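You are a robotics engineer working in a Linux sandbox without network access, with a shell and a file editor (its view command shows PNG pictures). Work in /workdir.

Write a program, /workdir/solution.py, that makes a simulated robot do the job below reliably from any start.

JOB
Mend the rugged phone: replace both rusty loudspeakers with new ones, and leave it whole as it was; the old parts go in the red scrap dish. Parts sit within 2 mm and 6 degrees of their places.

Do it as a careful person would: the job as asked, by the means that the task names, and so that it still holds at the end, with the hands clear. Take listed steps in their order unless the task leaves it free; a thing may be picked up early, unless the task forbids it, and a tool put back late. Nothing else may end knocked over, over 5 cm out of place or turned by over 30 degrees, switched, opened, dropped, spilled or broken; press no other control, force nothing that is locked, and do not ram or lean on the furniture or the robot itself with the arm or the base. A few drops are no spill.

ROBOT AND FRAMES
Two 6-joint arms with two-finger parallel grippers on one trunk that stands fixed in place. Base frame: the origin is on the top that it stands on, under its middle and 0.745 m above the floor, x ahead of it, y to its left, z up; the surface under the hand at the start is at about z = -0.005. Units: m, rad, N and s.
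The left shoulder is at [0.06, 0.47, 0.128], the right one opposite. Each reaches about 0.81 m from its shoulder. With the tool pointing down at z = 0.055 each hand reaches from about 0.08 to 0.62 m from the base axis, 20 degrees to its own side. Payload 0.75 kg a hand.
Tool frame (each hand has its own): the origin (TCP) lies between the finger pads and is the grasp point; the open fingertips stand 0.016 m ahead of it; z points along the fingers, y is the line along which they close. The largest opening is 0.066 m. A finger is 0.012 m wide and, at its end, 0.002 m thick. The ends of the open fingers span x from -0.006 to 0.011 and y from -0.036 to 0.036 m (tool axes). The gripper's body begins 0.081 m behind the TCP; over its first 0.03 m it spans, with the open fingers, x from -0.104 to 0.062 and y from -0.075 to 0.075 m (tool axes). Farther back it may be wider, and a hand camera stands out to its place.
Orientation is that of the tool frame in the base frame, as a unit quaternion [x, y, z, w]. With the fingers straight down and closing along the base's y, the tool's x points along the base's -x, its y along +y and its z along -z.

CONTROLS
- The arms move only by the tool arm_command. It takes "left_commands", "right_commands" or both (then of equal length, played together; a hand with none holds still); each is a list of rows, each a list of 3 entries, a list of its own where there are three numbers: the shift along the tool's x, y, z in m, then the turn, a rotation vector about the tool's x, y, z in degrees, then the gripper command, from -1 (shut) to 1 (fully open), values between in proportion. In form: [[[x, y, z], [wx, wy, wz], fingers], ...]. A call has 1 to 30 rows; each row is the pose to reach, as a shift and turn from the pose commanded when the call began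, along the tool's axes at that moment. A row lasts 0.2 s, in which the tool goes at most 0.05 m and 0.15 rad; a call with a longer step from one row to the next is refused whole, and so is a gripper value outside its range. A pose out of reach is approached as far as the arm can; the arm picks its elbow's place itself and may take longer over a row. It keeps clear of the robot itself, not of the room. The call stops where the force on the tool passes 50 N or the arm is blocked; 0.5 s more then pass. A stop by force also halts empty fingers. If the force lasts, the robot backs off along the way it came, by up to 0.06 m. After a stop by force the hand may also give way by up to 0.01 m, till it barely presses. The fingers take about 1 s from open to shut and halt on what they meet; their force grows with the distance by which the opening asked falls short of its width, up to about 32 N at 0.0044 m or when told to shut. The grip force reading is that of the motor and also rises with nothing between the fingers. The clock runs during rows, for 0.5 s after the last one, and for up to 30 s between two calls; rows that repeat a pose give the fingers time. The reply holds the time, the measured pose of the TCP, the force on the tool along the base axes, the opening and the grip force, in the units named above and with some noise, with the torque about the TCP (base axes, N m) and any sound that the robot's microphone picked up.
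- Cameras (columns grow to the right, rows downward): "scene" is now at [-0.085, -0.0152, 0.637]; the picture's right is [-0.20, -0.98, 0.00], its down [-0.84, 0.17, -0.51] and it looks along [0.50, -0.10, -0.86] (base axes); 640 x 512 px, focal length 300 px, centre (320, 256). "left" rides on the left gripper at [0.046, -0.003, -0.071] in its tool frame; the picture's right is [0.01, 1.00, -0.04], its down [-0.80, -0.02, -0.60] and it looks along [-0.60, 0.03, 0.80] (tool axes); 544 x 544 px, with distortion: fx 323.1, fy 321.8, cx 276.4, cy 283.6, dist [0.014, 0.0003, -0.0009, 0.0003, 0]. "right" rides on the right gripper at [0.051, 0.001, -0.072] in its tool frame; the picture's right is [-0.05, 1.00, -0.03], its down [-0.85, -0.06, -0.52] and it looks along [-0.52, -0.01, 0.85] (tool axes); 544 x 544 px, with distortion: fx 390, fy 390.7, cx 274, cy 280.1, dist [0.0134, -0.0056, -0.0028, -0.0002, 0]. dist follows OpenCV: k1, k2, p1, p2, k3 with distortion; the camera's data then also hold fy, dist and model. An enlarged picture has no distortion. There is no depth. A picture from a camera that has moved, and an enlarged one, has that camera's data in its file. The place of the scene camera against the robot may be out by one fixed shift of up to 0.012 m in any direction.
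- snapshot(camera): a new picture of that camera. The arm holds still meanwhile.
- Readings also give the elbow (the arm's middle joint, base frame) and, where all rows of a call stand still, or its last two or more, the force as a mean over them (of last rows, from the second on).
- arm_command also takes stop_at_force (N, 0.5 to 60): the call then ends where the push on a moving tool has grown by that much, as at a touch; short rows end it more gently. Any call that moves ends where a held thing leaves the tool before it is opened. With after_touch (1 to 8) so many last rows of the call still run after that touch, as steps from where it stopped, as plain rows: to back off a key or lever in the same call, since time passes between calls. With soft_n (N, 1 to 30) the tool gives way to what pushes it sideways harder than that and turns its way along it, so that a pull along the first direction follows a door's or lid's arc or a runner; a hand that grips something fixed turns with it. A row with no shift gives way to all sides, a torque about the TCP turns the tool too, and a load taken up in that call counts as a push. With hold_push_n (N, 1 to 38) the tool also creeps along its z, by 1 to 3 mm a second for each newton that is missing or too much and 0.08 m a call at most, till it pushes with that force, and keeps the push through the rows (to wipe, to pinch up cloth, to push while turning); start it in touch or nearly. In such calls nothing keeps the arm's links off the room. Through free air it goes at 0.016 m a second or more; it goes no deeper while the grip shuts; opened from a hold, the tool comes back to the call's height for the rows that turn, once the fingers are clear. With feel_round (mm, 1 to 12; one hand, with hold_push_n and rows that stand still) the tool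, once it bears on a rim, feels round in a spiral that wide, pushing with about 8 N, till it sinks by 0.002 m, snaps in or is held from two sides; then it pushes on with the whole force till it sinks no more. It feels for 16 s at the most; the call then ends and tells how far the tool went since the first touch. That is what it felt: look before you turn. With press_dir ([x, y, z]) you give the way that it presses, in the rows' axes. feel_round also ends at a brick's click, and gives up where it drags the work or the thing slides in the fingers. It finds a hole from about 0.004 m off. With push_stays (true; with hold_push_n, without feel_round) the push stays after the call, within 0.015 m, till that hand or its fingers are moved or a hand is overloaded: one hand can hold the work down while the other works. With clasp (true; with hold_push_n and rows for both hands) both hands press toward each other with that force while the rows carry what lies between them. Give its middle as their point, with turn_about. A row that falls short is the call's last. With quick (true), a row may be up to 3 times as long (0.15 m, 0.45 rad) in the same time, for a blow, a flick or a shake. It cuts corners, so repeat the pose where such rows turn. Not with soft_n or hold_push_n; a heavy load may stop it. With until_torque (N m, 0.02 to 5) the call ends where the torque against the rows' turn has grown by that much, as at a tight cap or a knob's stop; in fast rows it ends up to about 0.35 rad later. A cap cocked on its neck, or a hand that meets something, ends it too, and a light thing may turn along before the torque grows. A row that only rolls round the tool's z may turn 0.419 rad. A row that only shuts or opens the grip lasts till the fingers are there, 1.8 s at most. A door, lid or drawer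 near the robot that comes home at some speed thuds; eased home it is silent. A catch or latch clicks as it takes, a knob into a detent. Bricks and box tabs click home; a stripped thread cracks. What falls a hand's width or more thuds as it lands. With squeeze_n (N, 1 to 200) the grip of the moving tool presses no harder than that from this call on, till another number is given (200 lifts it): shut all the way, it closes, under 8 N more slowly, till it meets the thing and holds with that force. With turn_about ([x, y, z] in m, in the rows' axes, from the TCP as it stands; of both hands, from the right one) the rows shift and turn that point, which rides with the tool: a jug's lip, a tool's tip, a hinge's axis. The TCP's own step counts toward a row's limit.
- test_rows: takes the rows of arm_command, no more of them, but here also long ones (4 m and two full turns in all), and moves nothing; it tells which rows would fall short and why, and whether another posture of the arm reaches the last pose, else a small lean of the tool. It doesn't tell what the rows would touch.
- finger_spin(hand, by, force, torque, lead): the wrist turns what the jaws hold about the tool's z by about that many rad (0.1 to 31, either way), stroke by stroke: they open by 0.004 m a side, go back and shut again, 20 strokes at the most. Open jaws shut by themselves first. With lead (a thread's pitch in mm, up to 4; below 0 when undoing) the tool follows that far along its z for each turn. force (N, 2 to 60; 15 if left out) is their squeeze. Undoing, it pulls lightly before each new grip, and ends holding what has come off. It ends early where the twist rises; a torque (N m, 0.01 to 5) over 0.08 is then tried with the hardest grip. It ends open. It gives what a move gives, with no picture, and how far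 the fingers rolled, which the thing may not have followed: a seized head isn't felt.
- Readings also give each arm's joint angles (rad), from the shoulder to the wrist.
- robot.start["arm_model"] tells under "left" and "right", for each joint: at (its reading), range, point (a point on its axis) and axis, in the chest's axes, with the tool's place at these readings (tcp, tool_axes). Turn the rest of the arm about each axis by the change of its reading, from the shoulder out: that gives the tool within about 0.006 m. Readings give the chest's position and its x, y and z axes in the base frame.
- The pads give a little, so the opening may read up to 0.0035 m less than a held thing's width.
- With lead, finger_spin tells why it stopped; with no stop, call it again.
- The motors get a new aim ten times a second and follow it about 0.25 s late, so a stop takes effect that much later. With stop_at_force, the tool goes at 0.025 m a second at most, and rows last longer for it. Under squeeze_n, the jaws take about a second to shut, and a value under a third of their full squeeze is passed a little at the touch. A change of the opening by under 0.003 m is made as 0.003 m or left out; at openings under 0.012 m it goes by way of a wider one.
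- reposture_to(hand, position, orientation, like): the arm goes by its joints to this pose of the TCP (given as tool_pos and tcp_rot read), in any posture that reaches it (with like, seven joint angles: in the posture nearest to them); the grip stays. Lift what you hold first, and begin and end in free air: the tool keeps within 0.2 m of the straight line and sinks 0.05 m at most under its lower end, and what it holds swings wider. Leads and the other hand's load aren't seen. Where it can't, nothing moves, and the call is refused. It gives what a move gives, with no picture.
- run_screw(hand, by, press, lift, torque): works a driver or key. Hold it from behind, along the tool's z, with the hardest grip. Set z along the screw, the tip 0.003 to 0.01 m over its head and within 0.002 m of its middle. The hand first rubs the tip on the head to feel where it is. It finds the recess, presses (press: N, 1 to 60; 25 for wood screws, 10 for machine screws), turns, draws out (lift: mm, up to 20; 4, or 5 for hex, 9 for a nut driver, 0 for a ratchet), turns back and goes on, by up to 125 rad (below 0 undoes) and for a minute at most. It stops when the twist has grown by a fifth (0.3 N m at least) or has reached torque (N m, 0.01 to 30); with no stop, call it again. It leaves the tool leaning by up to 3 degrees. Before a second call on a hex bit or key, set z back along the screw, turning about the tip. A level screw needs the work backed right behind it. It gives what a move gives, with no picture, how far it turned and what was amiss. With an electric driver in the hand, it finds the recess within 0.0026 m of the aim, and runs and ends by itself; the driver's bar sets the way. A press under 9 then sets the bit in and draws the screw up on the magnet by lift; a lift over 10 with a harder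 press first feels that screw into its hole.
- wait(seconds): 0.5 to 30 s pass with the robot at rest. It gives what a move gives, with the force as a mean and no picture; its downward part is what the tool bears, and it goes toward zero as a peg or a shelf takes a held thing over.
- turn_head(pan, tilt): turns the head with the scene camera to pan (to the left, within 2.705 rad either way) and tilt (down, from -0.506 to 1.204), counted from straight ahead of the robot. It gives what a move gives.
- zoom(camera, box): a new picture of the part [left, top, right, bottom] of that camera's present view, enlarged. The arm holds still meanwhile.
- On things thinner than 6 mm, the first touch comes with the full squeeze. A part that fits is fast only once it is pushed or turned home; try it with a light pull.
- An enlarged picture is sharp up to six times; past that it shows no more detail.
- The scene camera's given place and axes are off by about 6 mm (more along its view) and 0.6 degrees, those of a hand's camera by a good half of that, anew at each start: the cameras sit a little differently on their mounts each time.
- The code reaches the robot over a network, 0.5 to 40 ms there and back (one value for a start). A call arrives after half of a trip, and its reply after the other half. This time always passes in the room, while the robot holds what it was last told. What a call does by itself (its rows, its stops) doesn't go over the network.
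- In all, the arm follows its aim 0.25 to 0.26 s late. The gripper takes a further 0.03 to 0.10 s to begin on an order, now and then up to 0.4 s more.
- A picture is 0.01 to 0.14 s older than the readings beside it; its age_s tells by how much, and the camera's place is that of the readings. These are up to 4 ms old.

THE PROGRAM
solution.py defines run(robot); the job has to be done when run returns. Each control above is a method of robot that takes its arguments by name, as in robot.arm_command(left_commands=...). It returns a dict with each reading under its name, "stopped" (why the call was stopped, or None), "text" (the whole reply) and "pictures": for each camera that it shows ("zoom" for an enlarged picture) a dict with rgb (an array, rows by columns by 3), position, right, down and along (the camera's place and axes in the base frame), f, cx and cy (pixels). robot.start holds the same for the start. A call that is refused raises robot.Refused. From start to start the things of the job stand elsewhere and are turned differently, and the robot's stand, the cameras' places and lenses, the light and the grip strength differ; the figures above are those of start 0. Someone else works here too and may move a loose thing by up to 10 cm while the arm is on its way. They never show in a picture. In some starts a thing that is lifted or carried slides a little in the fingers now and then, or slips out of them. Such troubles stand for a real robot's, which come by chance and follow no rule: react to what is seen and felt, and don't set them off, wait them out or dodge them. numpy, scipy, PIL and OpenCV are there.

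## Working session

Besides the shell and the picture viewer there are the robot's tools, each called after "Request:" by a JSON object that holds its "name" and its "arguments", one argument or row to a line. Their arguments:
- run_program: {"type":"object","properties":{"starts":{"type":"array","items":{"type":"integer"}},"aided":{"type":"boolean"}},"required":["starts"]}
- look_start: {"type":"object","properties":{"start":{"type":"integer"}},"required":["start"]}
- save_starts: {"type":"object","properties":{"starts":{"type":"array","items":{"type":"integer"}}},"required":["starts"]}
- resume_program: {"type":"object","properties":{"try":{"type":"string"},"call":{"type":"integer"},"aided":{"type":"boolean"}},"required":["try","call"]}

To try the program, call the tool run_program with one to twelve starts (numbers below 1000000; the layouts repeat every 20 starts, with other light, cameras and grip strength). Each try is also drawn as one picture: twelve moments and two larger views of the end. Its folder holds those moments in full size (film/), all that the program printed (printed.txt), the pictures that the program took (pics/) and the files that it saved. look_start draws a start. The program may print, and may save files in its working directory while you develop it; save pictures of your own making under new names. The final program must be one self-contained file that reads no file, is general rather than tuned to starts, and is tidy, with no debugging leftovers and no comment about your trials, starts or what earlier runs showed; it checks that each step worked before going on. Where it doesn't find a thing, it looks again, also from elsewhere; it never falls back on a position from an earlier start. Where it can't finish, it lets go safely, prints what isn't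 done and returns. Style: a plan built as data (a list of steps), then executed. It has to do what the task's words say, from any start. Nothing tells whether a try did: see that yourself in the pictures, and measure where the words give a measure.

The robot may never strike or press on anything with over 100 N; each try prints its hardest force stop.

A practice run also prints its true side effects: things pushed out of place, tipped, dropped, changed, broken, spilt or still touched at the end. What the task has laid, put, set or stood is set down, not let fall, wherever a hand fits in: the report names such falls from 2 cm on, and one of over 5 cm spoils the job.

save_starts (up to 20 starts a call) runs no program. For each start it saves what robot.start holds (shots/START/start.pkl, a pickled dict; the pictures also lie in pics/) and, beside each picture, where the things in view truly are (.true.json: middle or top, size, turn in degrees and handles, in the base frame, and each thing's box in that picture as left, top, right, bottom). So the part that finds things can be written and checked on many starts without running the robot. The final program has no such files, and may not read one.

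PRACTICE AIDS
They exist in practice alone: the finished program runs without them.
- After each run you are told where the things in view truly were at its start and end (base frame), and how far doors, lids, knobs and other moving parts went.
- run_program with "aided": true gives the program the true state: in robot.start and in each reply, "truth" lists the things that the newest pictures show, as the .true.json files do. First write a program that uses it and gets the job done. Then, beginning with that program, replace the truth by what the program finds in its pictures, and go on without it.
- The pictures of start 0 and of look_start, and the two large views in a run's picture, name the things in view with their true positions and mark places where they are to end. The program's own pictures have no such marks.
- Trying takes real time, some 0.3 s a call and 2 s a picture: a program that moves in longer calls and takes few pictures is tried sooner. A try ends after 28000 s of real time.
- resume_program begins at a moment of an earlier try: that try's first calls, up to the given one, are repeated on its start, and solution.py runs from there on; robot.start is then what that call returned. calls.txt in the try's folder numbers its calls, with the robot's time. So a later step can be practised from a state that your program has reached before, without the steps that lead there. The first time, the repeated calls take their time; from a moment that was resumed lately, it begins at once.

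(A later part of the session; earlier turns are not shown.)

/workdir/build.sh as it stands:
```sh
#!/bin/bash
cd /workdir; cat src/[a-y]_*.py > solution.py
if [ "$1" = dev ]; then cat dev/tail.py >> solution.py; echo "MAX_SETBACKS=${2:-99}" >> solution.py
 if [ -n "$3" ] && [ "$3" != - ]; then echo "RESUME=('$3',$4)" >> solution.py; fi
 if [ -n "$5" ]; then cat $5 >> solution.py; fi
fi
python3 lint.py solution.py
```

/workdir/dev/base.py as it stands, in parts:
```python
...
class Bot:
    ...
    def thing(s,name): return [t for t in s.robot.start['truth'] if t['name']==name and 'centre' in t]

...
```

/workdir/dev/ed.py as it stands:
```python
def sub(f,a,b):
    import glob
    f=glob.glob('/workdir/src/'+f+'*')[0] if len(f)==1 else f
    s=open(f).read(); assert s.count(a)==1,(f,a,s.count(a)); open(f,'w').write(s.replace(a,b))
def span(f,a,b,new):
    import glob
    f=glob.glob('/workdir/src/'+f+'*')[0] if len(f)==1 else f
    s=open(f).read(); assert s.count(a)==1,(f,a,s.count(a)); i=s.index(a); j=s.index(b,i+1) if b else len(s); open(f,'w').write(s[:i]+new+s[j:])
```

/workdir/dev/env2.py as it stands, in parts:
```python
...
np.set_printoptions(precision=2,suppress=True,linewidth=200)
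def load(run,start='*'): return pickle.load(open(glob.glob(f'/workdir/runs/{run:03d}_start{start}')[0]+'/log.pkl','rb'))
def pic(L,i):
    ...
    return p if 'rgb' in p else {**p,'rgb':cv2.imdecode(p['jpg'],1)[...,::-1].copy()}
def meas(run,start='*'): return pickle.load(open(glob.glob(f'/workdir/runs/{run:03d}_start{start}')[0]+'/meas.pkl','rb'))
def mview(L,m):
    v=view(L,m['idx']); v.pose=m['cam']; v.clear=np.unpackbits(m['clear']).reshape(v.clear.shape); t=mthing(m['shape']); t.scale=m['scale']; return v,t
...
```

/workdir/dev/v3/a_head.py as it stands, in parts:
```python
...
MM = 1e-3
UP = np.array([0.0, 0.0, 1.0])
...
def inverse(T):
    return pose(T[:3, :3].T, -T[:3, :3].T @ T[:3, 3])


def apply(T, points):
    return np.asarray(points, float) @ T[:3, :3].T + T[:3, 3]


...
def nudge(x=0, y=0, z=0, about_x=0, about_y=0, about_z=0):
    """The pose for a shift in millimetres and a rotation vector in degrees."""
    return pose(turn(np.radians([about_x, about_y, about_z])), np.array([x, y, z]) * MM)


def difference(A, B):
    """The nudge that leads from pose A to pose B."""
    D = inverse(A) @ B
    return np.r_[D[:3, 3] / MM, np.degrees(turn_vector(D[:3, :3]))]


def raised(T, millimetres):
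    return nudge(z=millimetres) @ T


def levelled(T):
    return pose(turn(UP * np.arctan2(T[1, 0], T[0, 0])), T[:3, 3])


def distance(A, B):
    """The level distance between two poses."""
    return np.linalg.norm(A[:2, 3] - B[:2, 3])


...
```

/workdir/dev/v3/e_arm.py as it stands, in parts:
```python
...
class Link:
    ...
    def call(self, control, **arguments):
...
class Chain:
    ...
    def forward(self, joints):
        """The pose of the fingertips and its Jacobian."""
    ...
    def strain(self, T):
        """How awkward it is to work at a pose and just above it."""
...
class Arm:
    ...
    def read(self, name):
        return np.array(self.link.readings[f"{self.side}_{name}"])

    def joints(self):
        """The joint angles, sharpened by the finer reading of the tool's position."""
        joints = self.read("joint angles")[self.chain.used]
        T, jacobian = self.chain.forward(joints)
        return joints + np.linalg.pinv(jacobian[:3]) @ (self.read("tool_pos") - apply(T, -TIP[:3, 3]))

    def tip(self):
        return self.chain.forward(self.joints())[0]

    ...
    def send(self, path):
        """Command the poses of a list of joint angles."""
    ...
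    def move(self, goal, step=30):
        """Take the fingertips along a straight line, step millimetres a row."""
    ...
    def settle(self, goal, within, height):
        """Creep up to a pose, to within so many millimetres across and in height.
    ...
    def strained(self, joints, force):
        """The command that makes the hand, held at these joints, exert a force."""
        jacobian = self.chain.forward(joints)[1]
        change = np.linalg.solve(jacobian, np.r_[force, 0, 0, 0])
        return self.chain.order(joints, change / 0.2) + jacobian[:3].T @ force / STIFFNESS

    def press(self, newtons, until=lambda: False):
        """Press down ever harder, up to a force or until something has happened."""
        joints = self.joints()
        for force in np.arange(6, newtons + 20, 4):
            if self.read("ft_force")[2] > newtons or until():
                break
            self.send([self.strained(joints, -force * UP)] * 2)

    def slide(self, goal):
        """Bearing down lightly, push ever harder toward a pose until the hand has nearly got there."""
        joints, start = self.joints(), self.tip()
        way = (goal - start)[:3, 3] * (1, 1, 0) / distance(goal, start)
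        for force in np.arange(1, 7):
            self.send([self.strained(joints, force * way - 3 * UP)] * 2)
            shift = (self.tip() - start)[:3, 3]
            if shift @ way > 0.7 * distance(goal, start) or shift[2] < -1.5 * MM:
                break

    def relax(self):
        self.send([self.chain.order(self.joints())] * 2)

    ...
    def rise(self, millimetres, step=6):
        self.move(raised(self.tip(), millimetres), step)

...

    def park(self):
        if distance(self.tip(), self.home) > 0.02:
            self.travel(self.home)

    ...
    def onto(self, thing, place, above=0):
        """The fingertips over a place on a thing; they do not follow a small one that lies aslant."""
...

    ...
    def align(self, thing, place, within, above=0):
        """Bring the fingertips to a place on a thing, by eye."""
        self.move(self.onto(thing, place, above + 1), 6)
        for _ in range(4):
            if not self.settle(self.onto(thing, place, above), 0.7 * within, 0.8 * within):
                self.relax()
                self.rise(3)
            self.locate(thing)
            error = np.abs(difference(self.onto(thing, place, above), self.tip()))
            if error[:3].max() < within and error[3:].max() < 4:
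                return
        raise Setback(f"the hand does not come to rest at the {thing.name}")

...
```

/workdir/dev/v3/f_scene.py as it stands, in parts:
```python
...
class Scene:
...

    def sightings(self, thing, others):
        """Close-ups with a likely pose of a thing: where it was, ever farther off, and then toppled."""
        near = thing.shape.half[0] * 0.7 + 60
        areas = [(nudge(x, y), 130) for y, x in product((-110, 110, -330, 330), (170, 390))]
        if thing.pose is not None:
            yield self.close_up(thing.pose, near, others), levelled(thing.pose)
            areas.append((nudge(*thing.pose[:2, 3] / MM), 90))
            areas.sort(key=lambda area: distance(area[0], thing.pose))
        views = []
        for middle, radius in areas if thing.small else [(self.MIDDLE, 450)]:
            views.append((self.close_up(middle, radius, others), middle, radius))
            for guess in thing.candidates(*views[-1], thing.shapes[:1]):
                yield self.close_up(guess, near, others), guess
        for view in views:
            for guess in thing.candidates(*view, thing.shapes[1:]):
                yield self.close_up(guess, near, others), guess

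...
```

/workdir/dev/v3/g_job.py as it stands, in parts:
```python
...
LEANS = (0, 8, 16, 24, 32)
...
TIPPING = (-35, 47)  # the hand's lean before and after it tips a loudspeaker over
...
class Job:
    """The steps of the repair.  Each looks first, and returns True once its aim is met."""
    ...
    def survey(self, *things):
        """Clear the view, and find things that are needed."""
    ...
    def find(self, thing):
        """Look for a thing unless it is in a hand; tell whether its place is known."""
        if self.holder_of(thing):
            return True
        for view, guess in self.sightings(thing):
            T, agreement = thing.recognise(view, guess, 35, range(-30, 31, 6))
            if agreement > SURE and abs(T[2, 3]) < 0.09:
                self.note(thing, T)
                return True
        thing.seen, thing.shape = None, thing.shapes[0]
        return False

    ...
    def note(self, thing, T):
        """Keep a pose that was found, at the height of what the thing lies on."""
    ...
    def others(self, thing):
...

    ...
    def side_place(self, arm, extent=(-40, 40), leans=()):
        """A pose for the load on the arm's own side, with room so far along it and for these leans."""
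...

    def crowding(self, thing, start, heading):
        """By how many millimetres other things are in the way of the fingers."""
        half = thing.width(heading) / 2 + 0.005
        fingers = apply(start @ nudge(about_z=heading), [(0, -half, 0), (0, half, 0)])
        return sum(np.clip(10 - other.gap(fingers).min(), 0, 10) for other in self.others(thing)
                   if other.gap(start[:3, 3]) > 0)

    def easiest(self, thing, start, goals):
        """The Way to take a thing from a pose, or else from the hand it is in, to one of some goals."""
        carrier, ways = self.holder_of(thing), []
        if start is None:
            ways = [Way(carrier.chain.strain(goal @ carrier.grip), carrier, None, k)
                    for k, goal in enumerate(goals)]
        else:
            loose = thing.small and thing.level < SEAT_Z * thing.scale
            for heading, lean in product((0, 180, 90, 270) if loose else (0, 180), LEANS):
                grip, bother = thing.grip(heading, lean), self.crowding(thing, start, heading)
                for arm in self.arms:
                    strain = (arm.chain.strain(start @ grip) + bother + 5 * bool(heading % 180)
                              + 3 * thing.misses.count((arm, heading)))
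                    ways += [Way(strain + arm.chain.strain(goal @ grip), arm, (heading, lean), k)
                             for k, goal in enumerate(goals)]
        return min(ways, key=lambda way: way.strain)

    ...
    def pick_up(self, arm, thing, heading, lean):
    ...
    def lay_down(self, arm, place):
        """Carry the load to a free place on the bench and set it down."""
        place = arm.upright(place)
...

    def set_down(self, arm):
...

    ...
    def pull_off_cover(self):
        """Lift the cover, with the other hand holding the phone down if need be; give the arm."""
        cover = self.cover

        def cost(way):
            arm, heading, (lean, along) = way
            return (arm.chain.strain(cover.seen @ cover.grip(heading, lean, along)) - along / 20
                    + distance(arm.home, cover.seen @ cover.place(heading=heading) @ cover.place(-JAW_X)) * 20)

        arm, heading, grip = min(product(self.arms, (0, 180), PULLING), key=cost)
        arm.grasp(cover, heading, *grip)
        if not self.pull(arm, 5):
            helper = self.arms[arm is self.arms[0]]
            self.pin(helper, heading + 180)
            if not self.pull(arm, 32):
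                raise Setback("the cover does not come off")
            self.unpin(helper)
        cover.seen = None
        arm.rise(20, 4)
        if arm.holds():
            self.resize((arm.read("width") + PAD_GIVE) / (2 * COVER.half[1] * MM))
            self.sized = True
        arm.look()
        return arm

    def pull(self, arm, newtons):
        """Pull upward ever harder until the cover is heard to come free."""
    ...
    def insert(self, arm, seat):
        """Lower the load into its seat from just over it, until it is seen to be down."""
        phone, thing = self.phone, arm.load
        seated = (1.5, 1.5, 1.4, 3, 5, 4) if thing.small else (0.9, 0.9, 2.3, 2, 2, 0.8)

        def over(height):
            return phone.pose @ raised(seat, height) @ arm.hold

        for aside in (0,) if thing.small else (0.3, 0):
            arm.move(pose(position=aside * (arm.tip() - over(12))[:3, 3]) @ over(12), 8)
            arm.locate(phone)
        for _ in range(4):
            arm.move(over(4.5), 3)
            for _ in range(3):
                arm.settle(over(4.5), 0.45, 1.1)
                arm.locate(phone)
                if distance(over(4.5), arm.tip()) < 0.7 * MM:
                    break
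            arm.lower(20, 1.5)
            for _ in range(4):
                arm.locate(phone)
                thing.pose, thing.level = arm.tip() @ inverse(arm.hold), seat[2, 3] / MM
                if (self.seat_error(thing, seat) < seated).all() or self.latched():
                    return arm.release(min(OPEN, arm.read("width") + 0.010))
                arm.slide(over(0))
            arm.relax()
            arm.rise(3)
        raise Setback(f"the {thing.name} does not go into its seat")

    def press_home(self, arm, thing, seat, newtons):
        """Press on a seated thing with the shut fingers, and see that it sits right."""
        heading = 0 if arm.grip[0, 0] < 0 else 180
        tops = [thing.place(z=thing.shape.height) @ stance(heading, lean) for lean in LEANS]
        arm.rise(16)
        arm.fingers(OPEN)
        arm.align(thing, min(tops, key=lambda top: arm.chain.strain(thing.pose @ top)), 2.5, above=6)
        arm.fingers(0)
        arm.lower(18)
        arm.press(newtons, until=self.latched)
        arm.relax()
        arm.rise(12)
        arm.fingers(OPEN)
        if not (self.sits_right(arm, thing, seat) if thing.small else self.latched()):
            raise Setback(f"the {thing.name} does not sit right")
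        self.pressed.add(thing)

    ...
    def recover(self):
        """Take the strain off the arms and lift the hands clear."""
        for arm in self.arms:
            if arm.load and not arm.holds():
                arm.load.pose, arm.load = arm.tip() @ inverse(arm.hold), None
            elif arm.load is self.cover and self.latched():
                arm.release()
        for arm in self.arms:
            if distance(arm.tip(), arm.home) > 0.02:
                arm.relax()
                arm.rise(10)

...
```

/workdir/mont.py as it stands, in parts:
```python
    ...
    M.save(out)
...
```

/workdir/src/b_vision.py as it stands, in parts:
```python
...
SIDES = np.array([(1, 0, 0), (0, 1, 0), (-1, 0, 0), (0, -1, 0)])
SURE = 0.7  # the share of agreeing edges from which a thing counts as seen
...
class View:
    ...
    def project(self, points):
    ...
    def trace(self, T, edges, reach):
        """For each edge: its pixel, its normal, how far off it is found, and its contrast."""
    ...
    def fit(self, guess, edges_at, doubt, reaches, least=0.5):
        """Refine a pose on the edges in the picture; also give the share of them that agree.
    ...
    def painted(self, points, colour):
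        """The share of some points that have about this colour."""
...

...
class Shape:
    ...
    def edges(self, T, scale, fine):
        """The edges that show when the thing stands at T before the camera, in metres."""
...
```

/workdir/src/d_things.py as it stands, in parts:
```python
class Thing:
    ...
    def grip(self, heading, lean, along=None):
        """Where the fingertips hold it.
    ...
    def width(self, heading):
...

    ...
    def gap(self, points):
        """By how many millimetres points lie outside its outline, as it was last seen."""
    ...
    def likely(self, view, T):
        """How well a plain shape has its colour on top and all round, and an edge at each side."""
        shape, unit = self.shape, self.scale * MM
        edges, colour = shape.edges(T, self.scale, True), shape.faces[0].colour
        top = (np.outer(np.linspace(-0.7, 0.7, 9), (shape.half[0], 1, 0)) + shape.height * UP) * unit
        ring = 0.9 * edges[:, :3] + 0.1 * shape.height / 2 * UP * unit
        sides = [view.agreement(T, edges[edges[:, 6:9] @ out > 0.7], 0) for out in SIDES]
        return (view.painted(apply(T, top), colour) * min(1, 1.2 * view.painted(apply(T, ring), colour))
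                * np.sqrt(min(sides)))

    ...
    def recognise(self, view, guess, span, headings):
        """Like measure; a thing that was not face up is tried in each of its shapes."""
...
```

View /workdir/tmp/a.png

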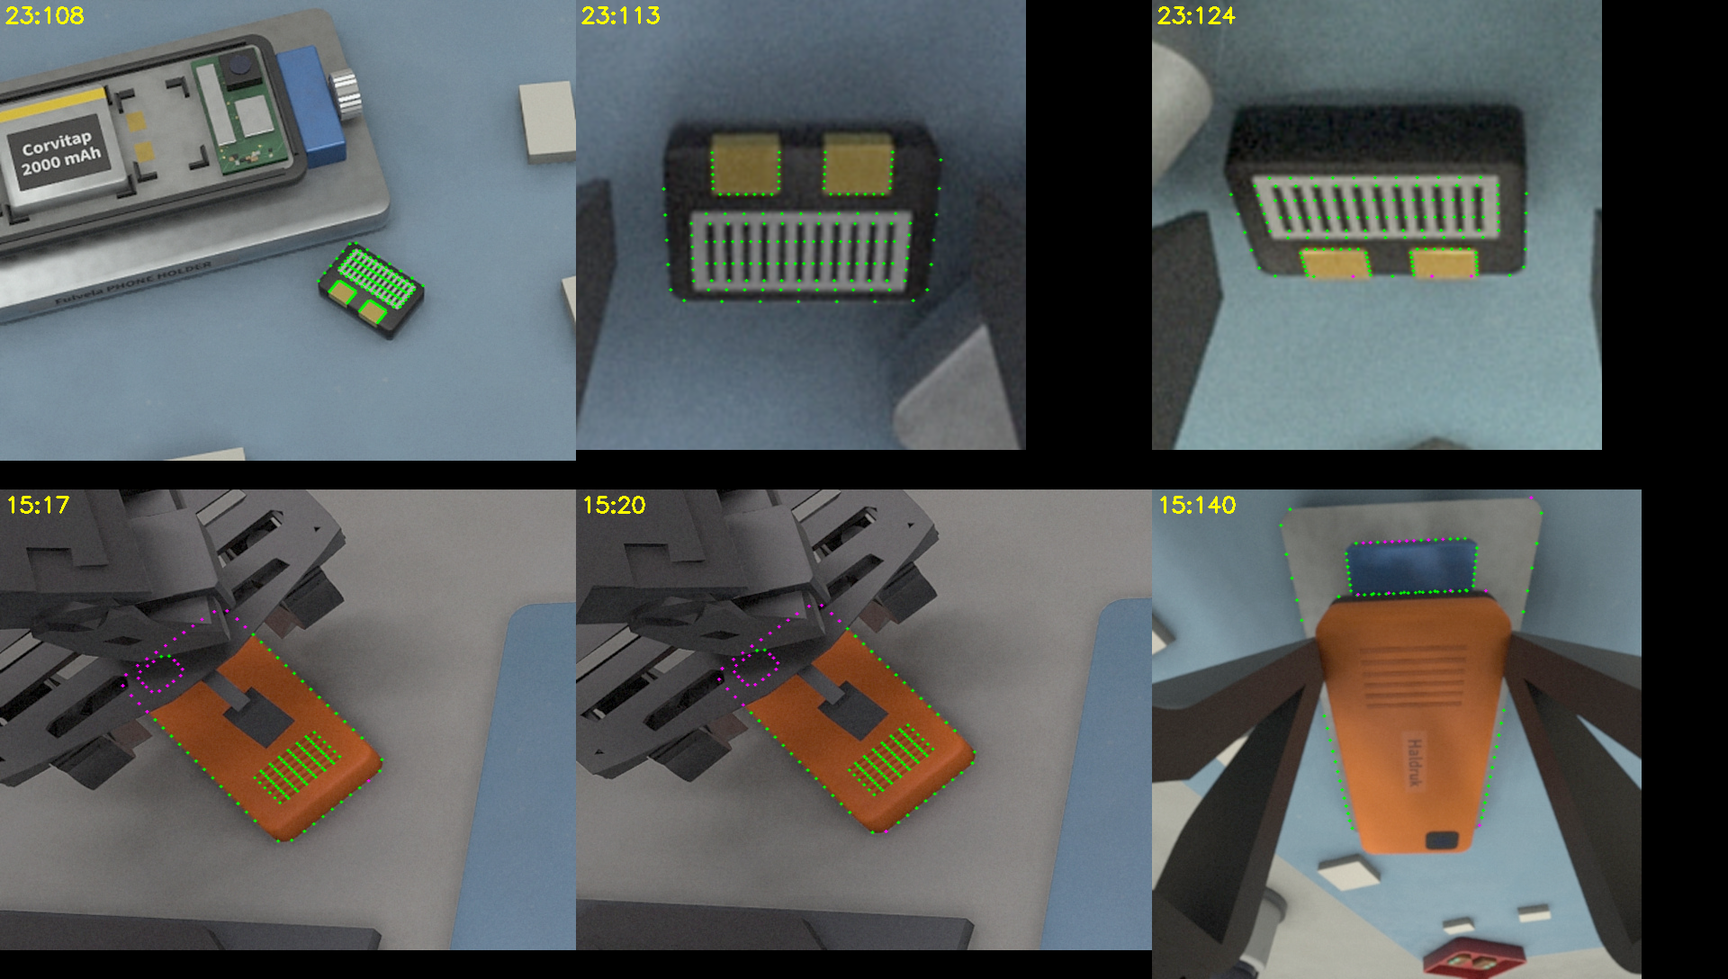

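```bash
cd /workdir && W=140 ./tr 37 15 | sed -n '/ m16 /,/== scrap 1/p' | head -40; W=140 ./tr 37 15 close_phone | head -24; cat tmp/rooms.py
```

```text
63 m16 left COVER 1.0 [-0.4 0 0.3 0.1 0.4 -0.1]
63 - lay_down left 
82 lower 37.3/1 35.3/2 33.6/3 31.4/2 29.4/2 27.6/2 25.8/2 23.7/2 21.9/3 20.0/2 17.4/2 15.9/2 13.7/2 12.2/8 11.7/17
85 == open_phone
87 m17 scene COVER 0.69 [3.4 11.3 6.6 0.7 0.5 -1.9]
88 c18 scene COVER 0.37 [-1.7 0.1 -10.8 0 -0.4 7.1]
88 c19 scene COVER 0.59 [12.6 4. -5.2 -2.6 -1.4 1.9]
89 m20 scene COVER 0.69 [7.9 4.2 -2.5 0.6 0.5 2.1]
89 c21 scene COVER 0.05 [2.2 -4.1 1.2 0 0 4.5]
89 - peer 
93 c22 left COVER 1.0 [-0.4 -1.4 -6.5 -0.9 1.8 2.6]
93 m23 left COVER 1.0 [-0.4 -1.5 -6.4 -1.7 2.1 2.6]
95 m24 scene PHONE 0.97 [2. -2.9 5.6 -0.4 0.1 -0.5]
95 == scrap 1
405 == close_phone
407 m122 scene COVER 1.0 [15.8 21.8 -4.5 0.6 0 -0.5]
409 m123 scene PHONE 0.97 [2.3 -2.4 5.9 -0.5 0.1 0 ]
409 - pick_up left cover 0 0
412 m124 left COVER 1.0 [-1.7 -17.5 -10.7 -1.3 -1.2 1.3]
415 m125 left COVER 1.0 [2. 1.2 0 0.3 -0.2 0.4]
416 settle 0 [0.6 -0.4 1.6] [ 0.1 0 0.1]
417 m126 left COVER 1.0 [0.7 0 0 -0.1 -0.1 0 ]
419 settle 1 [0.1 0.6 0.8] [-0.1 0.1 -0.2]
420 m127 left COVER 1.0 [0.8 0.6 0.1 0.1 -0.1 0.2]
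421 grasp w 0.0535 of 54.5 hold [0.3 -0.2 -0.8 -0.1 0.1 0 ] head 0 lean 0 q [ 0.3 -0.3 2.7 0 0.7 1.2]
423 m128 left COVER 1.0 [0.1 -0.2 0.5 -0.1 0 0 ]
428 m129 left COVER 1.0 [-0.1 0 0 0.1 0 0 ]
428 m130 left PHONE 0.87 [9.7 10 12.4 -0.9 -0.7 1.8]
428 - insert left 
430 m131 left COVER 0.96 [0 0 0 -0.2 0 0.1]
430 m132 left PHONE 1.0 [1.2 0.8 0.3 -0.1 -0.1 -0.3]
432 m133 left COVER 1.0 [-0.1 0 0.1 0.1 0.1 -0.1]
432 m134 left PHONE 0.91 [0.5 0.3 0.6 -0.1 -0.4 0 ]
433 settle 0 [0 -0.1 -0.3] [0.2 0.3 0.1]
434 m135 left COVER 1.0 [0 0 -0.1 0 0 0 ]
434 m136 left PHONE 0.9 [-0.8 -0.2 -0.6 -0.1 0.2 -0.1]
446 settle 12 [0.5 0.4 -0.1] [0 0.4 0.1]
447 m137 left COVER 1.0 [0 0 0 0 0 0.]
exec(open('/workdir/dev/env2.py').read())
import io,types
class U(pickle.Unpickler):
    def persistent_load(self,k): return globals().get(k)
def state(run,st,name,n=0):
    S=pickle.load(open(f'runs/{run:03d}_start{st}/states.pkl','rb'))
    ks=[k for k in S if k!='start' and S[k][0][0]==name]; k=ks[n]
    return k,U(io.BytesIO(S[k][1])).load()
if __name__=='__main__':
  ims=[]
  for run,st in [(34,1),(34,3),(34,4),(34,5)]+[(35,k) for k in range(6,13)]:
    k,job=state(run,st,'open_phone'); L=load(run,st)
    i=[i for i in range(k,len(L)) if L[i][0]=='snapshot' and L[i][1]['camera']=='scene'][0]
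    job.scene.overview=v=view(L,i); arm=job.arms[0]; arm.load=job.cover; arm.grip=job.cover.grip(0,24,5)
    room=job.scene.room(job.others(job.cover)); t=time.time(); T=job.side_place(arm); t=time.time()-t
    plan,_=v.plan(inverse(v.pose)@Scene.MIDDLE,(110,200),2.5e-3)
    x,y=np.meshgrid(np.arange(-110,111)*2.5e-3,np.arange(-200,201)*2.5e-3); P=apply(Scene.MIDDLE,np.stack([x,y,0*x],-1)).reshape(-1,3)
    r=room(P).reshape(x.shape); im=plan.astype(np.uint8); im[r==0]=im[r==0]//2+np.uint8([100,0,0])
    c=(apply(inverse(Scene.MIDDLE),job.cover.corners(T))[:,:2]/2.5e-3+(110,200)).astype(np.int32); cv2.polylines(im,[cv2.convexHull(c)],True,(0,255,0))
    R=job.relay_places(job.new[0])[0]; cv2.circle(im,tuple((apply(inverse(Scene.MIDDLE),R[:3,3])[:2]/2.5e-3+(110,200)).astype(int).tolist()),8,(255,255,0))
    print(st,T[:2,3],np.degrees(turn_vector(T[:3,:3]))[2].round(),room(apply(T,np.outer(np.linspace(-35,35,9),(MM,0,0)))).min(),arm.chain.strain(T@arm.grip),'relay',R[:2,3],room(R[:3,3]),t)
    ims.append(np.ascontiguousarray(im.transpose(1,0,2)[::-1,::-1]))
  mont(ims,'tmp/a.png',3,1.2)
```

View /workdir/runs/037_start15/film.png

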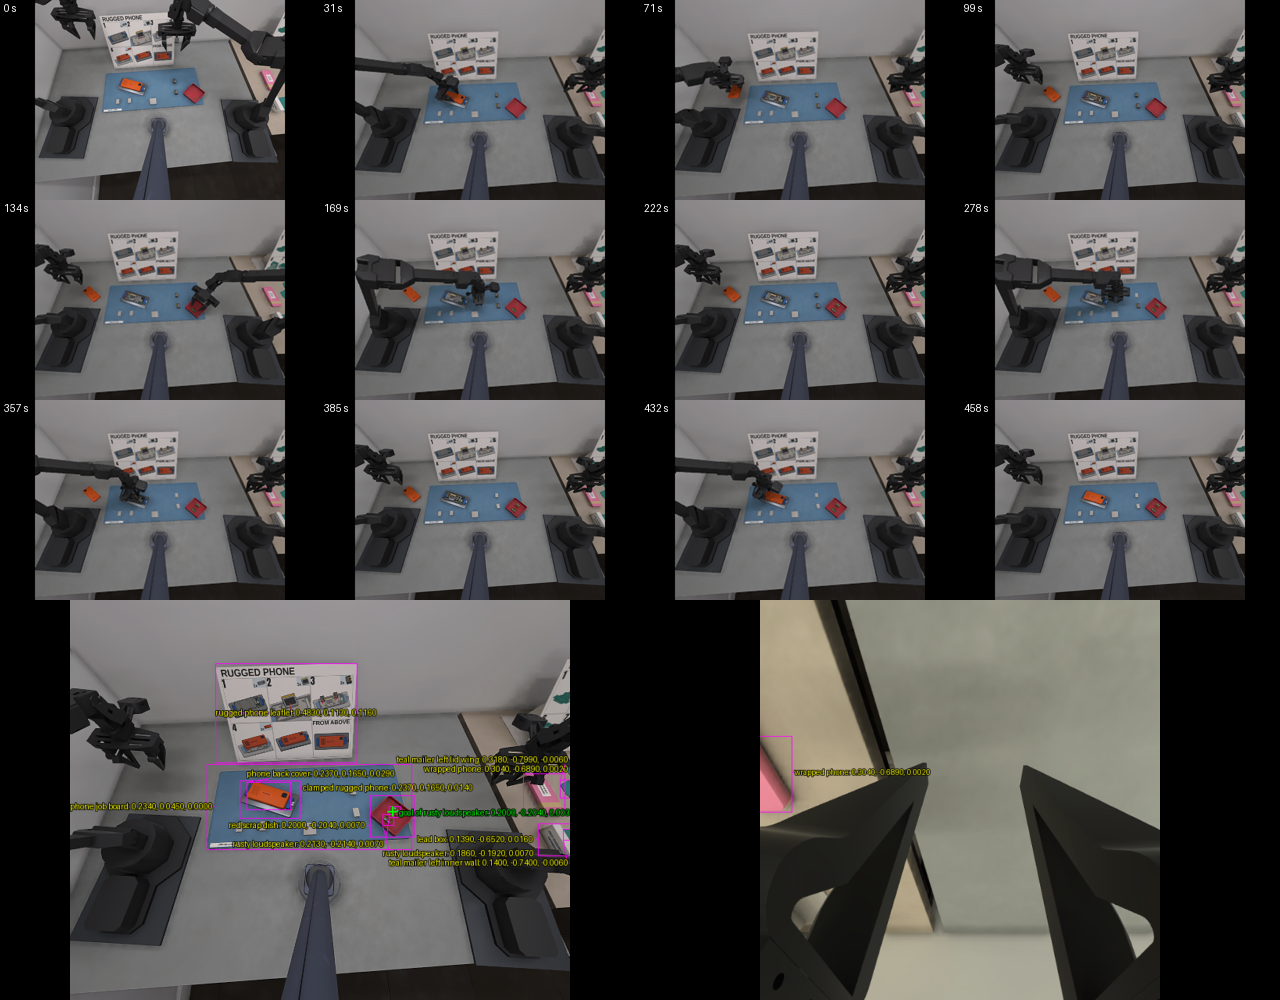

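```bash
cd /workdir && cat > tmp/e.py <<'E'
exec(open('dev/ed.py').read())
sub('e','''    def park(self):
        if distance(self.tip(), self.home) > 0.02:
''','''    def parked(self):
        return np.abs(difference(self.home, self.tip())).max() < 15

    def park(self):
        if not self.parked():
''')
sub('g','if distance(arm.tip(), arm.home) > 0.02:','if not arm.parked():')
sub('g','self.pull(arm, 32)','self.pull(arm, 44)')
E
python3 tmp/e.py
cat > tmp/exp.py <<'E'
def experiment(job):
    job.link.readings=_state['robot'].start
    arm=job.arms[1]; arm.opening=0; joints=arm.joints()
    arm.aim=arm.chain.forward(arm.strained(joints,-46*UP))[0]
    X,Y=job.phone.seen[:3,0],job.phone.seen[:3,1]
    for down in (20,34):
      for a,b in ((6,0),(-6,0),(0,6),(0,-6),(12,0),(-12,0),(0,12),(0,-12),(0,0)):
        arm.send([arm.strained(joints,a*X+b*Y-down*UP)]*2)
        print(down,a,b,arm.read('tool_pos')*1e3,arm.read('ft_force'),job.link.heard[-12:])
    arm.relax(); arm.rise(12); print(job.link.heard)
E
./build.sh dev 6 037_start14 298 tmp/exp.py
```

```text
(no output)
```

Request:
{"name": "resume_program", "arguments": {
  "try": "037_start14",
  "call": 369,
  "aided": true
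}}

```text
start 14: the program ran to its end; ended at 370 s after 19 calls; force stops 1, the hardest at 53 N; side effects: none; picture: runs/038_start14/film.png
truly, at the start (base frame, m): clamped rugged phone middle [0.348, 0.007, 0.014], turned -89.0 degrees; new loudspeaker middle [0.346, -0.113, 0.009], turned -86.0 degrees; new loudspeaker middle [0.276, -0.124, 0.009], turned -77.0 degrees; phone back cover middle [0.348, 0.007, 0.029], turned -89.0 degrees; red scrap dish top [0.297, -0.222, 0.002], turned 37.0 degrees; phone job board middle [0.297, 0.014, -0.002], turned -81.0 degrees; red scrap dish middle [0.297, -0.222, 0.006], turned 37.0 degrees; rugged phone leaflet middle [0.551, 0.027, 0.117], turned -87.0 degrees
truly, at the end (base frame, m): clamped rugged phone middle [0.348, 0.007, 0.014], turned -89.0 degrees; phone back cover middle [0.348, 0.007, 0.029], turned -89.0 degrees; rusty loudspeaker middle [0.285, -0.231, 0.006], turned -144.0 degrees; rusty loudspeaker middle [0.314, -0.212, 0.006], turned 36.0 degrees; red scrap dish top [0.297, -0.222, 0.002], turned 37.0 degrees; lead box middle [0.218, -0.671, 0.001], turned -5.0 degrees; red scrap dish middle [0.297, -0.222, 0.006], turned 37.0 degrees; wrapped phone middle [0.389, -0.706, 0.0], turned -11.0 degrees; teal mailer left inner wall middle [0.189, -0.772, -0.007], turned to 0.0 degrees (shut 90.0, open 0.0); teal mailer left wall top middle [0.191, -0.803, -0.007], turned to 0.0 degrees (shut 90.0, open 0.0); teal mailer left back ear middle [0.276, -0.836, -0.007], turned to 0.0 degrees (shut 90.0, open 0.0); teal mailer left outer wall middle [0.193, -0.834, -0.007], turned to -0.0 degrees (shut 90.0, open 0.0); teal mailer left lid wing middle [0.364, -0.839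, -0.007], turned to 0.0 degrees (shut 90.0, open 0.0)
truly, parts that move: teal mailer left inner wall turns from 90 (shut) to 0 (open) degrees: 0 at the start, 0 to 0 on the way, 0 at the end; teal mailer left back ear turns from 90 (shut) to 0 (open) degrees: 0 at the start, 0 to 0 on the way, 0 at the end; teal mailer left outer wall turns from 90 (shut) to 0 (open) degrees: -0 at the start, -0 to -0 on the way, -0 at the end; teal mailer left lid wing turns from 90 (shut) to 0 (open) degrees: 0 at the start, 0 to 0 on the way, 0 at the end; teal mailer left front ear turns from 90 (shut) to 0 (open) degrees: -0 at the start, -0 to -0 on the way, -0 at the end; teal mailer left wall top turns from 90 (shut) to 0 (open) degrees: 0 at the start, 0 to 0 on the way, 0 at the end
20 6 0 [350.1   3.9  50.8] [ 4.9 18.2 18.2] heard: pop
20 -6 0 [350.    5.   50.7] [  0.5 -10.8  18.2] heard: pop
20 0 6 [351.2   4.6  51.4] [-6.3  5.2 20.9] heard: pop
20 0 -6 [347.9   2.9  50.8] [11.6  1.3 19.3] heard: pop
20 12 0 [346.3  -8.1  51. ] [-2.  13.1 13.6] heard: pop
20 -12 0 [346.8   4.7  49.8] [ -4.4 -24.2  19.9] pheard: snap
20 0 12 [356.6   3.5  50.5] [-18.6   0.2  16. ] pheard: snap
20 0 -12 [328.9   0.   50. ] [13.  -7.  12.3] pheard: snap
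20 0 0 [328.    0.9  49.8] [-14.6 -19.4  25.2] pheard: snap
34 6 0 [328.2   0.8  49.9] [-7.5  4.6 32.8] pheard: snap
Setback: stopped in row 3 (right hand): the force on the tool passed its limit at 53 N (the readings are from after the stop); the commanded pose is now the measured one.
The phone is mended.
```

```bash
cd /workdir && cat > tmp/exp.py <<'E'
def experiment(job):
    job.link.readings=_state['robot'].start
    arm=job.arms[0]; arm.opening=0; joints=arm.joints()
    arm.aim=arm.chain.forward(arm.strained(joints,-27*UP))[0]
    for down in (32,36):
        arm.send([arm.strained(arm.joints(),-down*UP)]*2)
        print(down,arm.read('tool_pos')*1e3,arm.read('ft_force'),job.link.heard[-12:])
    arm.relax(); arm.rise(12); job.link.call('wait',seconds=10); print(job.link.heard)
E
./build.sh dev 6 037_start14 374 tmp/exp.py
```

```text
(no output)
```

Request:
{"name": "resume_program", "arguments": {
  "try": "037_start14",
  "call": 443,
  "aided": true
}}

```text
start 14: the program ran to its end; ended at 429 s after 5 calls; force stops 0; side effects: the hand isn't clear of mend cell; picture: runs/039_start14/film.png
truly, at the start (base frame, m): clamped rugged phone middle [0.348, 0.007, 0.014], turned -89.0 degrees; new loudspeaker middle [0.346, -0.113, 0.009], turned -86.0 degrees; new loudspeaker middle [0.276, -0.124, 0.009], turned -77.0 degrees; phone back cover middle [0.348, 0.007, 0.029], turned -89.0 degrees; red scrap dish top [0.297, -0.222, 0.002], turned 37.0 degrees; phone job board middle [0.297, 0.014, -0.002], turned -81.0 degrees; red scrap dish middle [0.297, -0.222, 0.006], turned 37.0 degrees; rugged phone leaflet middle [0.551, 0.027, 0.117], turned -87.0 degrees
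truly, at the end (base frame, m): clamped rugged phone middle [0.348, 0.006, 0.014], turned -89.0 degrees; phone back cover middle [0.345, 0.004, 0.03], turned -89.0 degrees; rusty loudspeaker middle [0.285, -0.231, 0.006], turned -144.0 degrees; rusty loudspeaker middle [0.314, -0.212, 0.006], turned 36.0 degrees; red scrap dish top [0.297, -0.222, 0.002], turned 37.0 degrees; phone job board middle [0.296, 0.014, -0.002], turned -81.0 degrees; rugged phone leaflet middle [0.551, 0.027, 0.117], turned -87.0 degrees; red scrap dish middle [0.297, -0.222, 0.006], turned 37.0 degrees; lead box middle [0.218, -0.671, 0.001], turned -5.0 degrees; wrapped phone middle [0.389, -0.706, 0.0], turned -11.0 degrees; teal mailer left inner wall middle [0.189, -0.772, -0.007], turned to 0.0 degrees (shut 90.0, open 0.0); teal mailer left wall top middle [0.191, -0.803, -0.007], turned to 0.0 degrees (shut 90.0, open 0.0); teal mailer left back ear middle [0.276, -0.836, -0.007], turned to 0.0 degrees (shut 90.0, open 0.0); teal mailer left outer wall middle [0.193, -0.834, -0.007], turned to -0.0 degrees (shut 90.0, open 0.0); teal mailer left lid wing middle [0.364, -0.839, -0.007], turned to 0.0 degrees (shut 90.0, open 0.0)
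truly, parts that move: teal mailer left inner wall turns from 90 (shut) to 0 (open) degrees: 0 at the start, 0 to 0 on the way, 0 at the end; teal mailer left wall top turns from 90 (shut) to 0 (open) degrees: 0 at the start, 0 to 0 on the way, 0 at the end; teal mailer left back ear turns from 90 (shut) to 0 (open) degrees: 0 at the start, 0 to 0 on the way, 0 at the end; teal mailer left outer wall turns from 90 (shut) to 0 (open) degrees: -0 at the start, -0 to -0 on the way, -0 at the end; teal mailer left lid wing turns from 90 (shut) to 0 (open) degrees: 0 at the start, 0 to 0 on the way, 0 at the end
32 [347.2   6.6  60.2] [ 0.2 -4.7 32.6] heard: pop
36 [347.1   6.6  60.1] [ 1.  -3.1 37.1] heard: pop
heard: pop
```

```bash
cd /workdir; cat > tmp/q.py <<'E'
exec(open('dev/env2.py').read())
from collections import defaultdict
G=defaultdict(list)
for d in sorted(glob.glob('runs/03[67]_start*')):
    L=pickle.load(open(d+'/log.pkl','rb')); M=pickle.load(open(d+'/meas.pkl','rb'))
    for k,m in enumerate(M):
        if m['shape']=='PHONE' and m['q']>.85 and L[m['idx']][1].get('camera')!='scene':
            held=M[k-1]['shape']=='COVER' and M[k-1]['idx']==m['idx']; kind='side' if held and m['span']==35 else 'held' if held else 'open'
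            v,t=mview(L,m); T=inverse(v.pose)@m['T']; E=t.shape.edges(T,t.scale,True); E=E[np.abs(E[:,6])>.99]
            uv,n,off,c=v.trace(T,E,4); gain=((v.project(apply(T,E[:,:3]+1e-3*E[:,6:9]))-uv)*n).sum(1)
            key=np.c_[np.round(E[:,0]/t.scale/MM,1),np.round(E[:,2]/t.scale/MM,1),E[:,6]]
            for kk in np.unique(key,axis=0):
                s=(key==kk).all(1)&(c>4)
                if s.sum()>=3 and gain[s].mean()>1: G[(tuple(kk.tolist()),kind)].append(np.median(off[s]/gain[s]))
for k in sorted(G): print(k,len(G[k]),np.percentile(G[k],[10,50,90]))
E
python3 tmp/q.py
```

```text
((-87.7, 11.0, -1.0), 'held') 1 [0.03 0.03 0.03]
((-87.7, 11.0, -1.0), 'open') 5 [-0.01  0.04  0.06]
((-87.7, 11.0, -1.0), 'side') 1 [0.07 0.07 0.07]
((-87.6, 11.0, -1.0), 'open') 4 [-0.11 -0.07 -0.02]
((-87.6, 11.0, -1.0), 'side') 3 [0.03 0.03 0.04]
((-87.2, 11.5, -1.0), 'open') 1 [0.06 0.06 0.06]
((-87.1, 11.5, -1.0), 'open') 6 [0.22 0.3  0.56]
((-77.6, 11.8, -1.0), 'held') 55 [-0.05  0.    0.02]
((-77.6, 11.8, -1.0), 'open') 40 [-0.18 -0.01  0.04]
((-77.6, 11.8, -1.0), 'side') 9 [-0.08 -0.01  0.02]
((-76.9, 23.4, -1.0), 'open') 11 [-0.21 -0.06  0.1 ]
((-64.7, 23.4, 1.0), 'open') 5 [-0.02  0.03  0.04]
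((-64.0, 21.8, -1.0), 'held') 41 [-0.02  0.06  0.22]
((-64.0, 21.8, -1.0), 'open') 43 [-0.92 -0.13  0.14]
((-64.0, 21.8, -1.0), 'side') 8 [-0.24 -0.16 -0.  ]
((-64.0, 22.7, 1.0), 'held') 39 [-0.03  0.01  0.05]
((-64.0, 22.7, 1.0), 'open') 31 [-0.07 -0.02  0.03]
((-64.0, 22.7, 1.0), 'side') 7 [-0.06 -0.03  0.01]
((-28.0, 31.8, -1.0), 'open') 80 [-0.2  -0.05  0.  ]
((-28.0, 31.8, -1.0), 'side') 2 [-0.18 -0.14 -0.09]
((1.9, 31.8, 1.0), 'open') 103 [-0.21 -0.02  0.03]
((1.9, 31.8, 1.0), 'side') 3 [-0.18 -0.14 -0.02]
((35.3, 25.5, -1.0), 'open') 1 [-0.26 -0.26 -0.26]
((37.0, 28.7, -1.0), 'open') 55 [0.06 0.22 0.49]
((37.0, 28.7, -1.0), 'side') 7 [0.06 0.11 0.22]
((37.1, 28.7, -1.0), 'open') 5 [0.01 0.04 0.2 ]
((37.1, 28.7, -1.0), 'side') 1 [-0.07 -0.07 -0.07]
((42.9, 28.7, 1.0), 'open') 11 [0.01 0.15 0.24]
((42.9, 28.7, 1.0), 'side') 1 [0.33 0.33 0.33]
((43.0, 28.7, 1.0), 'open') 75 [-0.03  0.05  0.32]
((43.0, 28.7, 1.0), 'side') 8 [0.11 0.22 0.42]
((46.0, 28.5, -1.0), 'open') 87 [0.06 0.22 0.35]
((46.0, 28.5, -1.0), 'side') 4 [0.08 0.16 0.22]
((56.0, 28.5, 1.0), 'open') 90 [-0.12  0.04  0.21]
((56.0, 28.5, 1.0), 'side') 5 [-0.11 -0.07  0.06]
((58.1, 25.5, 1.0), 'open') 45 [-0.03  2.15  3.6 ]
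((58.1, 25.5, 1.0), 'side') 2 [0.37 1.58 2.79]
((62.9, 24.8, 1.0), 'open') 49 [-0.33  0.18  0.72]
((62.9, 24.8, 1.0), 'side') 5 [0.27 0.73 1.31]
((64.0, 21.8, 1.0), 'held') 4 [-0.02  0.02  0.04]
((64.0, 21.8, 1.0), 'open') 14 [-0.1   0.03  0.14]
((64.0, 21.8, 1.0), 'side') 1 [-0.28 -0.28 -0.28]
((64.0, 22.7, -1.0), 'held') 3 [-0.05 -0.04 -0.03]
((64.0, 22.7, -1.0), 'open') 13 [-0.08 -0.05 -0.03]
((64.0, 22.7, -1.0), 'side') 1 [-0.02 -0.02 -0.02]
((64.0, 23.7, 1.0), 'open') 22 [-0.2  -0.14 -0.02]
((76.9, 23.4, 1.0), 'open') 55 [-0.09  0.02  0.09]
((76.9, 23.4, 1.0), 'side') 8 [-0.14 -0.06  0.03]
((77.6, 11.8, 1.0), 'held') 5 [-0.05 -0.    0.05]
((77.6, 11.8, 1.0), 'open') 1 [-0.07 -0.07 -0.07]
((77.6, 11.8, 1.0), 'side') 1 [-0.05 -0.05 -0.05]
((77.6, 22.7, 1.0), 'open') 11 [-0.01  0.04  0.1 ]
((87.2, 11.5, 1.0), 'open') 21 [-0.05  0.1   0.22]
((87.6, 11.0, 1.0), 'side') 1 [0.04 0.04 0.04]
((88.2, 10.5, 1.0), 'open') 7 [0.04 0.14 0.19]
```

```bash
cd /workdir && cat > tmp/e.py <<'E'
exec(open('dev/ed.py').read())
sub('e','''    def slide(self, goal):''','''    def rock(self, newtons, until):
        """Press down while pushing to each side in turn, which centres a jammed fit."""
        joints, axes = self.joints(), levelled(self.tip())[:3, :3]
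        for side in SIDES[[0, 2, 1, 3]]:
            if not until():
                self.send([self.strained(joints, newtons * (0.35 * axes @ side - UP))] * 2)

    def slide(self, goal):''')
sub('g','''        arm.press(newtons, until=self.latched)
''','''        arm.press(newtons, until=self.latched)
        if thing is self.cover:
            arm.rock(32, until=self.latched)
''')
sub('g','(0.9, 0.9, 2.3, 2, 2, 0.8)','(1.2, 0.9, 2.3, 2, 2, 0.8)')
sub('e','''        """Bring the fingertips to a place on a thing, by eye."""
        self.move(self.onto(thing, place, above + 1), 6)
        for _ in range(4):
            if not self.settle(self.onto(thing, place, above), 0.7 * within, 0.8 * within):''','''        """Bring the fingertips to a place on a thing, by eye; each new try allows more play."""
        self.move(self.onto(thing, place, above + 1), 6)
        for play in (0, 0.5, 1, 1.5):
            across, height = within + play, within + play / 3
            if not self.settle(self.onto(thing, place, above), 0.7 * across, 0.8 * height):''')
sub('e','''if error[:3].max() < within and error[3:].max() < 4:''','''if (error < (across, across, height, 4, 4, 4)).all():''')
span('g','    def crowding','    def easiest','''    def crowding(self, thing, start, heading):
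        """By how many millimetres other things are in the way of the fingers."""
        half = thing.width(heading) / 2 + 0.008
        fingers = apply(start @ nudge(about_z=heading), list(product((-0.005, 0.005), (-half, half), [0])))
        return sum(np.clip(7 - other.gap(fingers).min(), 0, 14) for other in self.others(thing)
                   if other.gap(start[:3, 3]) > 0)

''')
E
python3 tmp/e.py; python3 tmp/falsep.py
```

```text
35 10 [(0.59, 'n', 1, 428)]
35 11 []
35 12 [(0.47, 'n', 2, 464)]
35 6 []
35 7 [(0.54, 'n', 2, 423), (0.51, 'n', 2, 14), (0.47, 'n', 2, 443)]
35 8 [(0.74, 'n', 2, 378), (0.6, 'n', 1, 378)]
35 9 []
36 10 [(0.6, 'n', 1, 352)]
36 12 []
36 13 []
36 16 []
36 6 []
36 7 [(0.67, 'n', 2, 12), (0.49, 'n', 2, 16)]
32 3 [(0.99, 'r', 1, 136), (0.74, 'r', 1, 134), (0.66, 'r', 1, 140), (0.66, 'r', 1, 138)]
```

View /workdir/tmp/a.png

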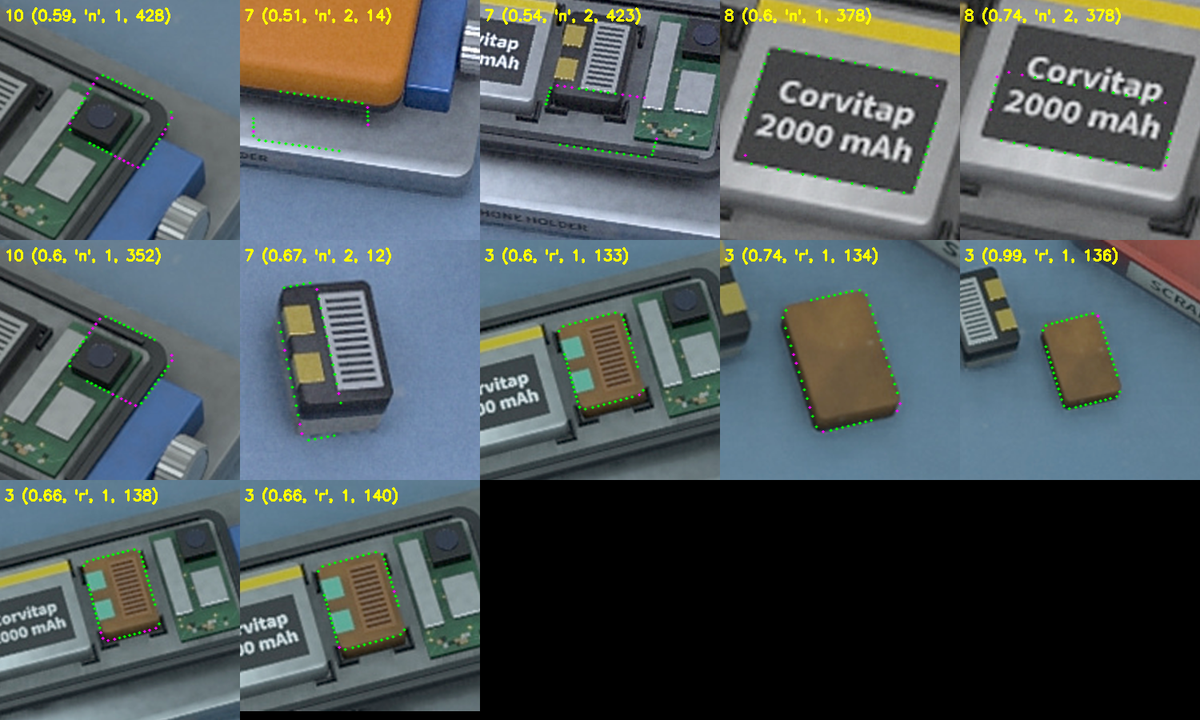

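```bash
cd /workdir && cat > tmp/e.py <<'E'
exec(open('dev/ed.py').read())
span('g','        for view, guess in self.sightings(thing):','    def sightings','''        best, found, shape = SURE, None, thing.shapes[0]
        for view, guess in self.sightings(thing):
            T, agreement = thing.recognise(view, guess, 35, range(-30, 31, 6))
            if agreement > best and abs(T[2, 3]) < 0.09:
                best, found, shape = agreement, T, thing.shape
                if best > 0.85 or not shape.plain:
                    break
        thing.seen, thing.shape = None, shape
        if found is not None:
            self.note(thing, found)
        return found is not None

''')
sub('d','''top = (np.outer(np.linspace(-0.7, 0.7, 9), (shape.half[0], 1, 0)) + shape.height * UP) * unit''',
'''top = list(product(np.linspace(-0.7, 0.7, 9) * shape.half[0], (-11, 0, 11), [shape.height]))''')
sub('d','''return (view.painted(apply(T, top), colour) * min(1, 1.2 * view.painted(apply(T, ring), colour))
                * np.sqrt(min(sides)))''','''return (view.painted(apply(T, np.multiply(top, unit)), colour)
                * min(1, 1.2 * view.painted(apply(T, ring), colour)) * np.sqrt(min(sides)))''')
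E
python3 tmp/e.py; python3 tmp/falsep.py | grep -v '\[\]'
cat > tmp/exp.py <<'E'
_op=Job.open_phone
def _first(self):
    if not _state.get('toppled'):
        _state['toppled']=True
        n=1+int(abs(self.dish.seen[0,3])*1e4)%2
        sp=self.new[0]; arm=self.arms[1]
        way=min(((arm.chain.strain(sp.seen@sp.grip(h,l)),h,l) for h in (0,180) for l in LEANS))
        self.pick_up(arm,sp,*way[1:]); place=self.side_place(arm,(-80,110),TIPPING); self.lay_down(arm,place)
        for _ in range(n):
            sp.pose=place; self.survey(sp)
            heading = 180 if abs(difference(place, sp.seen)[5]) > 90 else 0
            self.pick_up(arm, sp, heading, TIPPING[0])
            arm.move(raised(arm.tip(), 8) @ nudge(about_y=TIPPING[0] - TIPPING[1]))
            self.set_down(arm)
        print('toppled',n)
    return _op(self)
Job.open_phone=_first
E
./build.sh dev 6 - 0 tmp/exp.py
```

```text
35 10 [(0.61, 'n', 1, 428)]
35 12 [(0.45, 'n', 2, 425)]
35 6 [(0.4, 'n', 2, 10)]
35 7 [(0.84, 'n', 2, 10), (0.56, 'n', 2, 443), (0.5, 'n', 2, 14), (0.47, 'n', 2, 423)]
35 8 [(0.85, 'n', 2, 378), (0.6, 'n', 1, 378)]
36 10 [(0.56, 'n', 1, 352)]
36 7 [(0.75, 'n', 2, 12), (0.66, 'n', 2, 12), (0.47, 'n', 2, 16)]
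32 3 [(0.99, 'r', 1, 136), (0.74, 'r', 1, 134), (0.71, 'r', 1, 140), (0.71, 'r', 1, 138)]
```

```bash
cd /workdir && cat > tmp/e.py <<'E'
exec(open('dev/ed.py').read())
sub('d','''top = list(product(np.linspace(-0.7, 0.7, 9) * shape.half[0], (-11, 0, 11), [shape.height]))''','''top = (np.outer(np.linspace(-0.7, 0.7, 9), (shape.half[0], 1, 0)) + shape.height * UP) * unit''')
sub('d','''return (view.painted(apply(T, np.multiply(top, unit)), colour)
                * min(1, 1.2 * view.painted(apply(T, ring), colour)) * np.sqrt(min(sides)))''','''return (view.painted(apply(T, top), colour) * min(1, 1.2 * view.painted(apply(T, ring), colour))
                * np.sqrt(min(sides)))''')
E
python3 tmp/e.py; ./build.sh dev 6 - 0 tmp/exp.py
```

```text
(no output)
```

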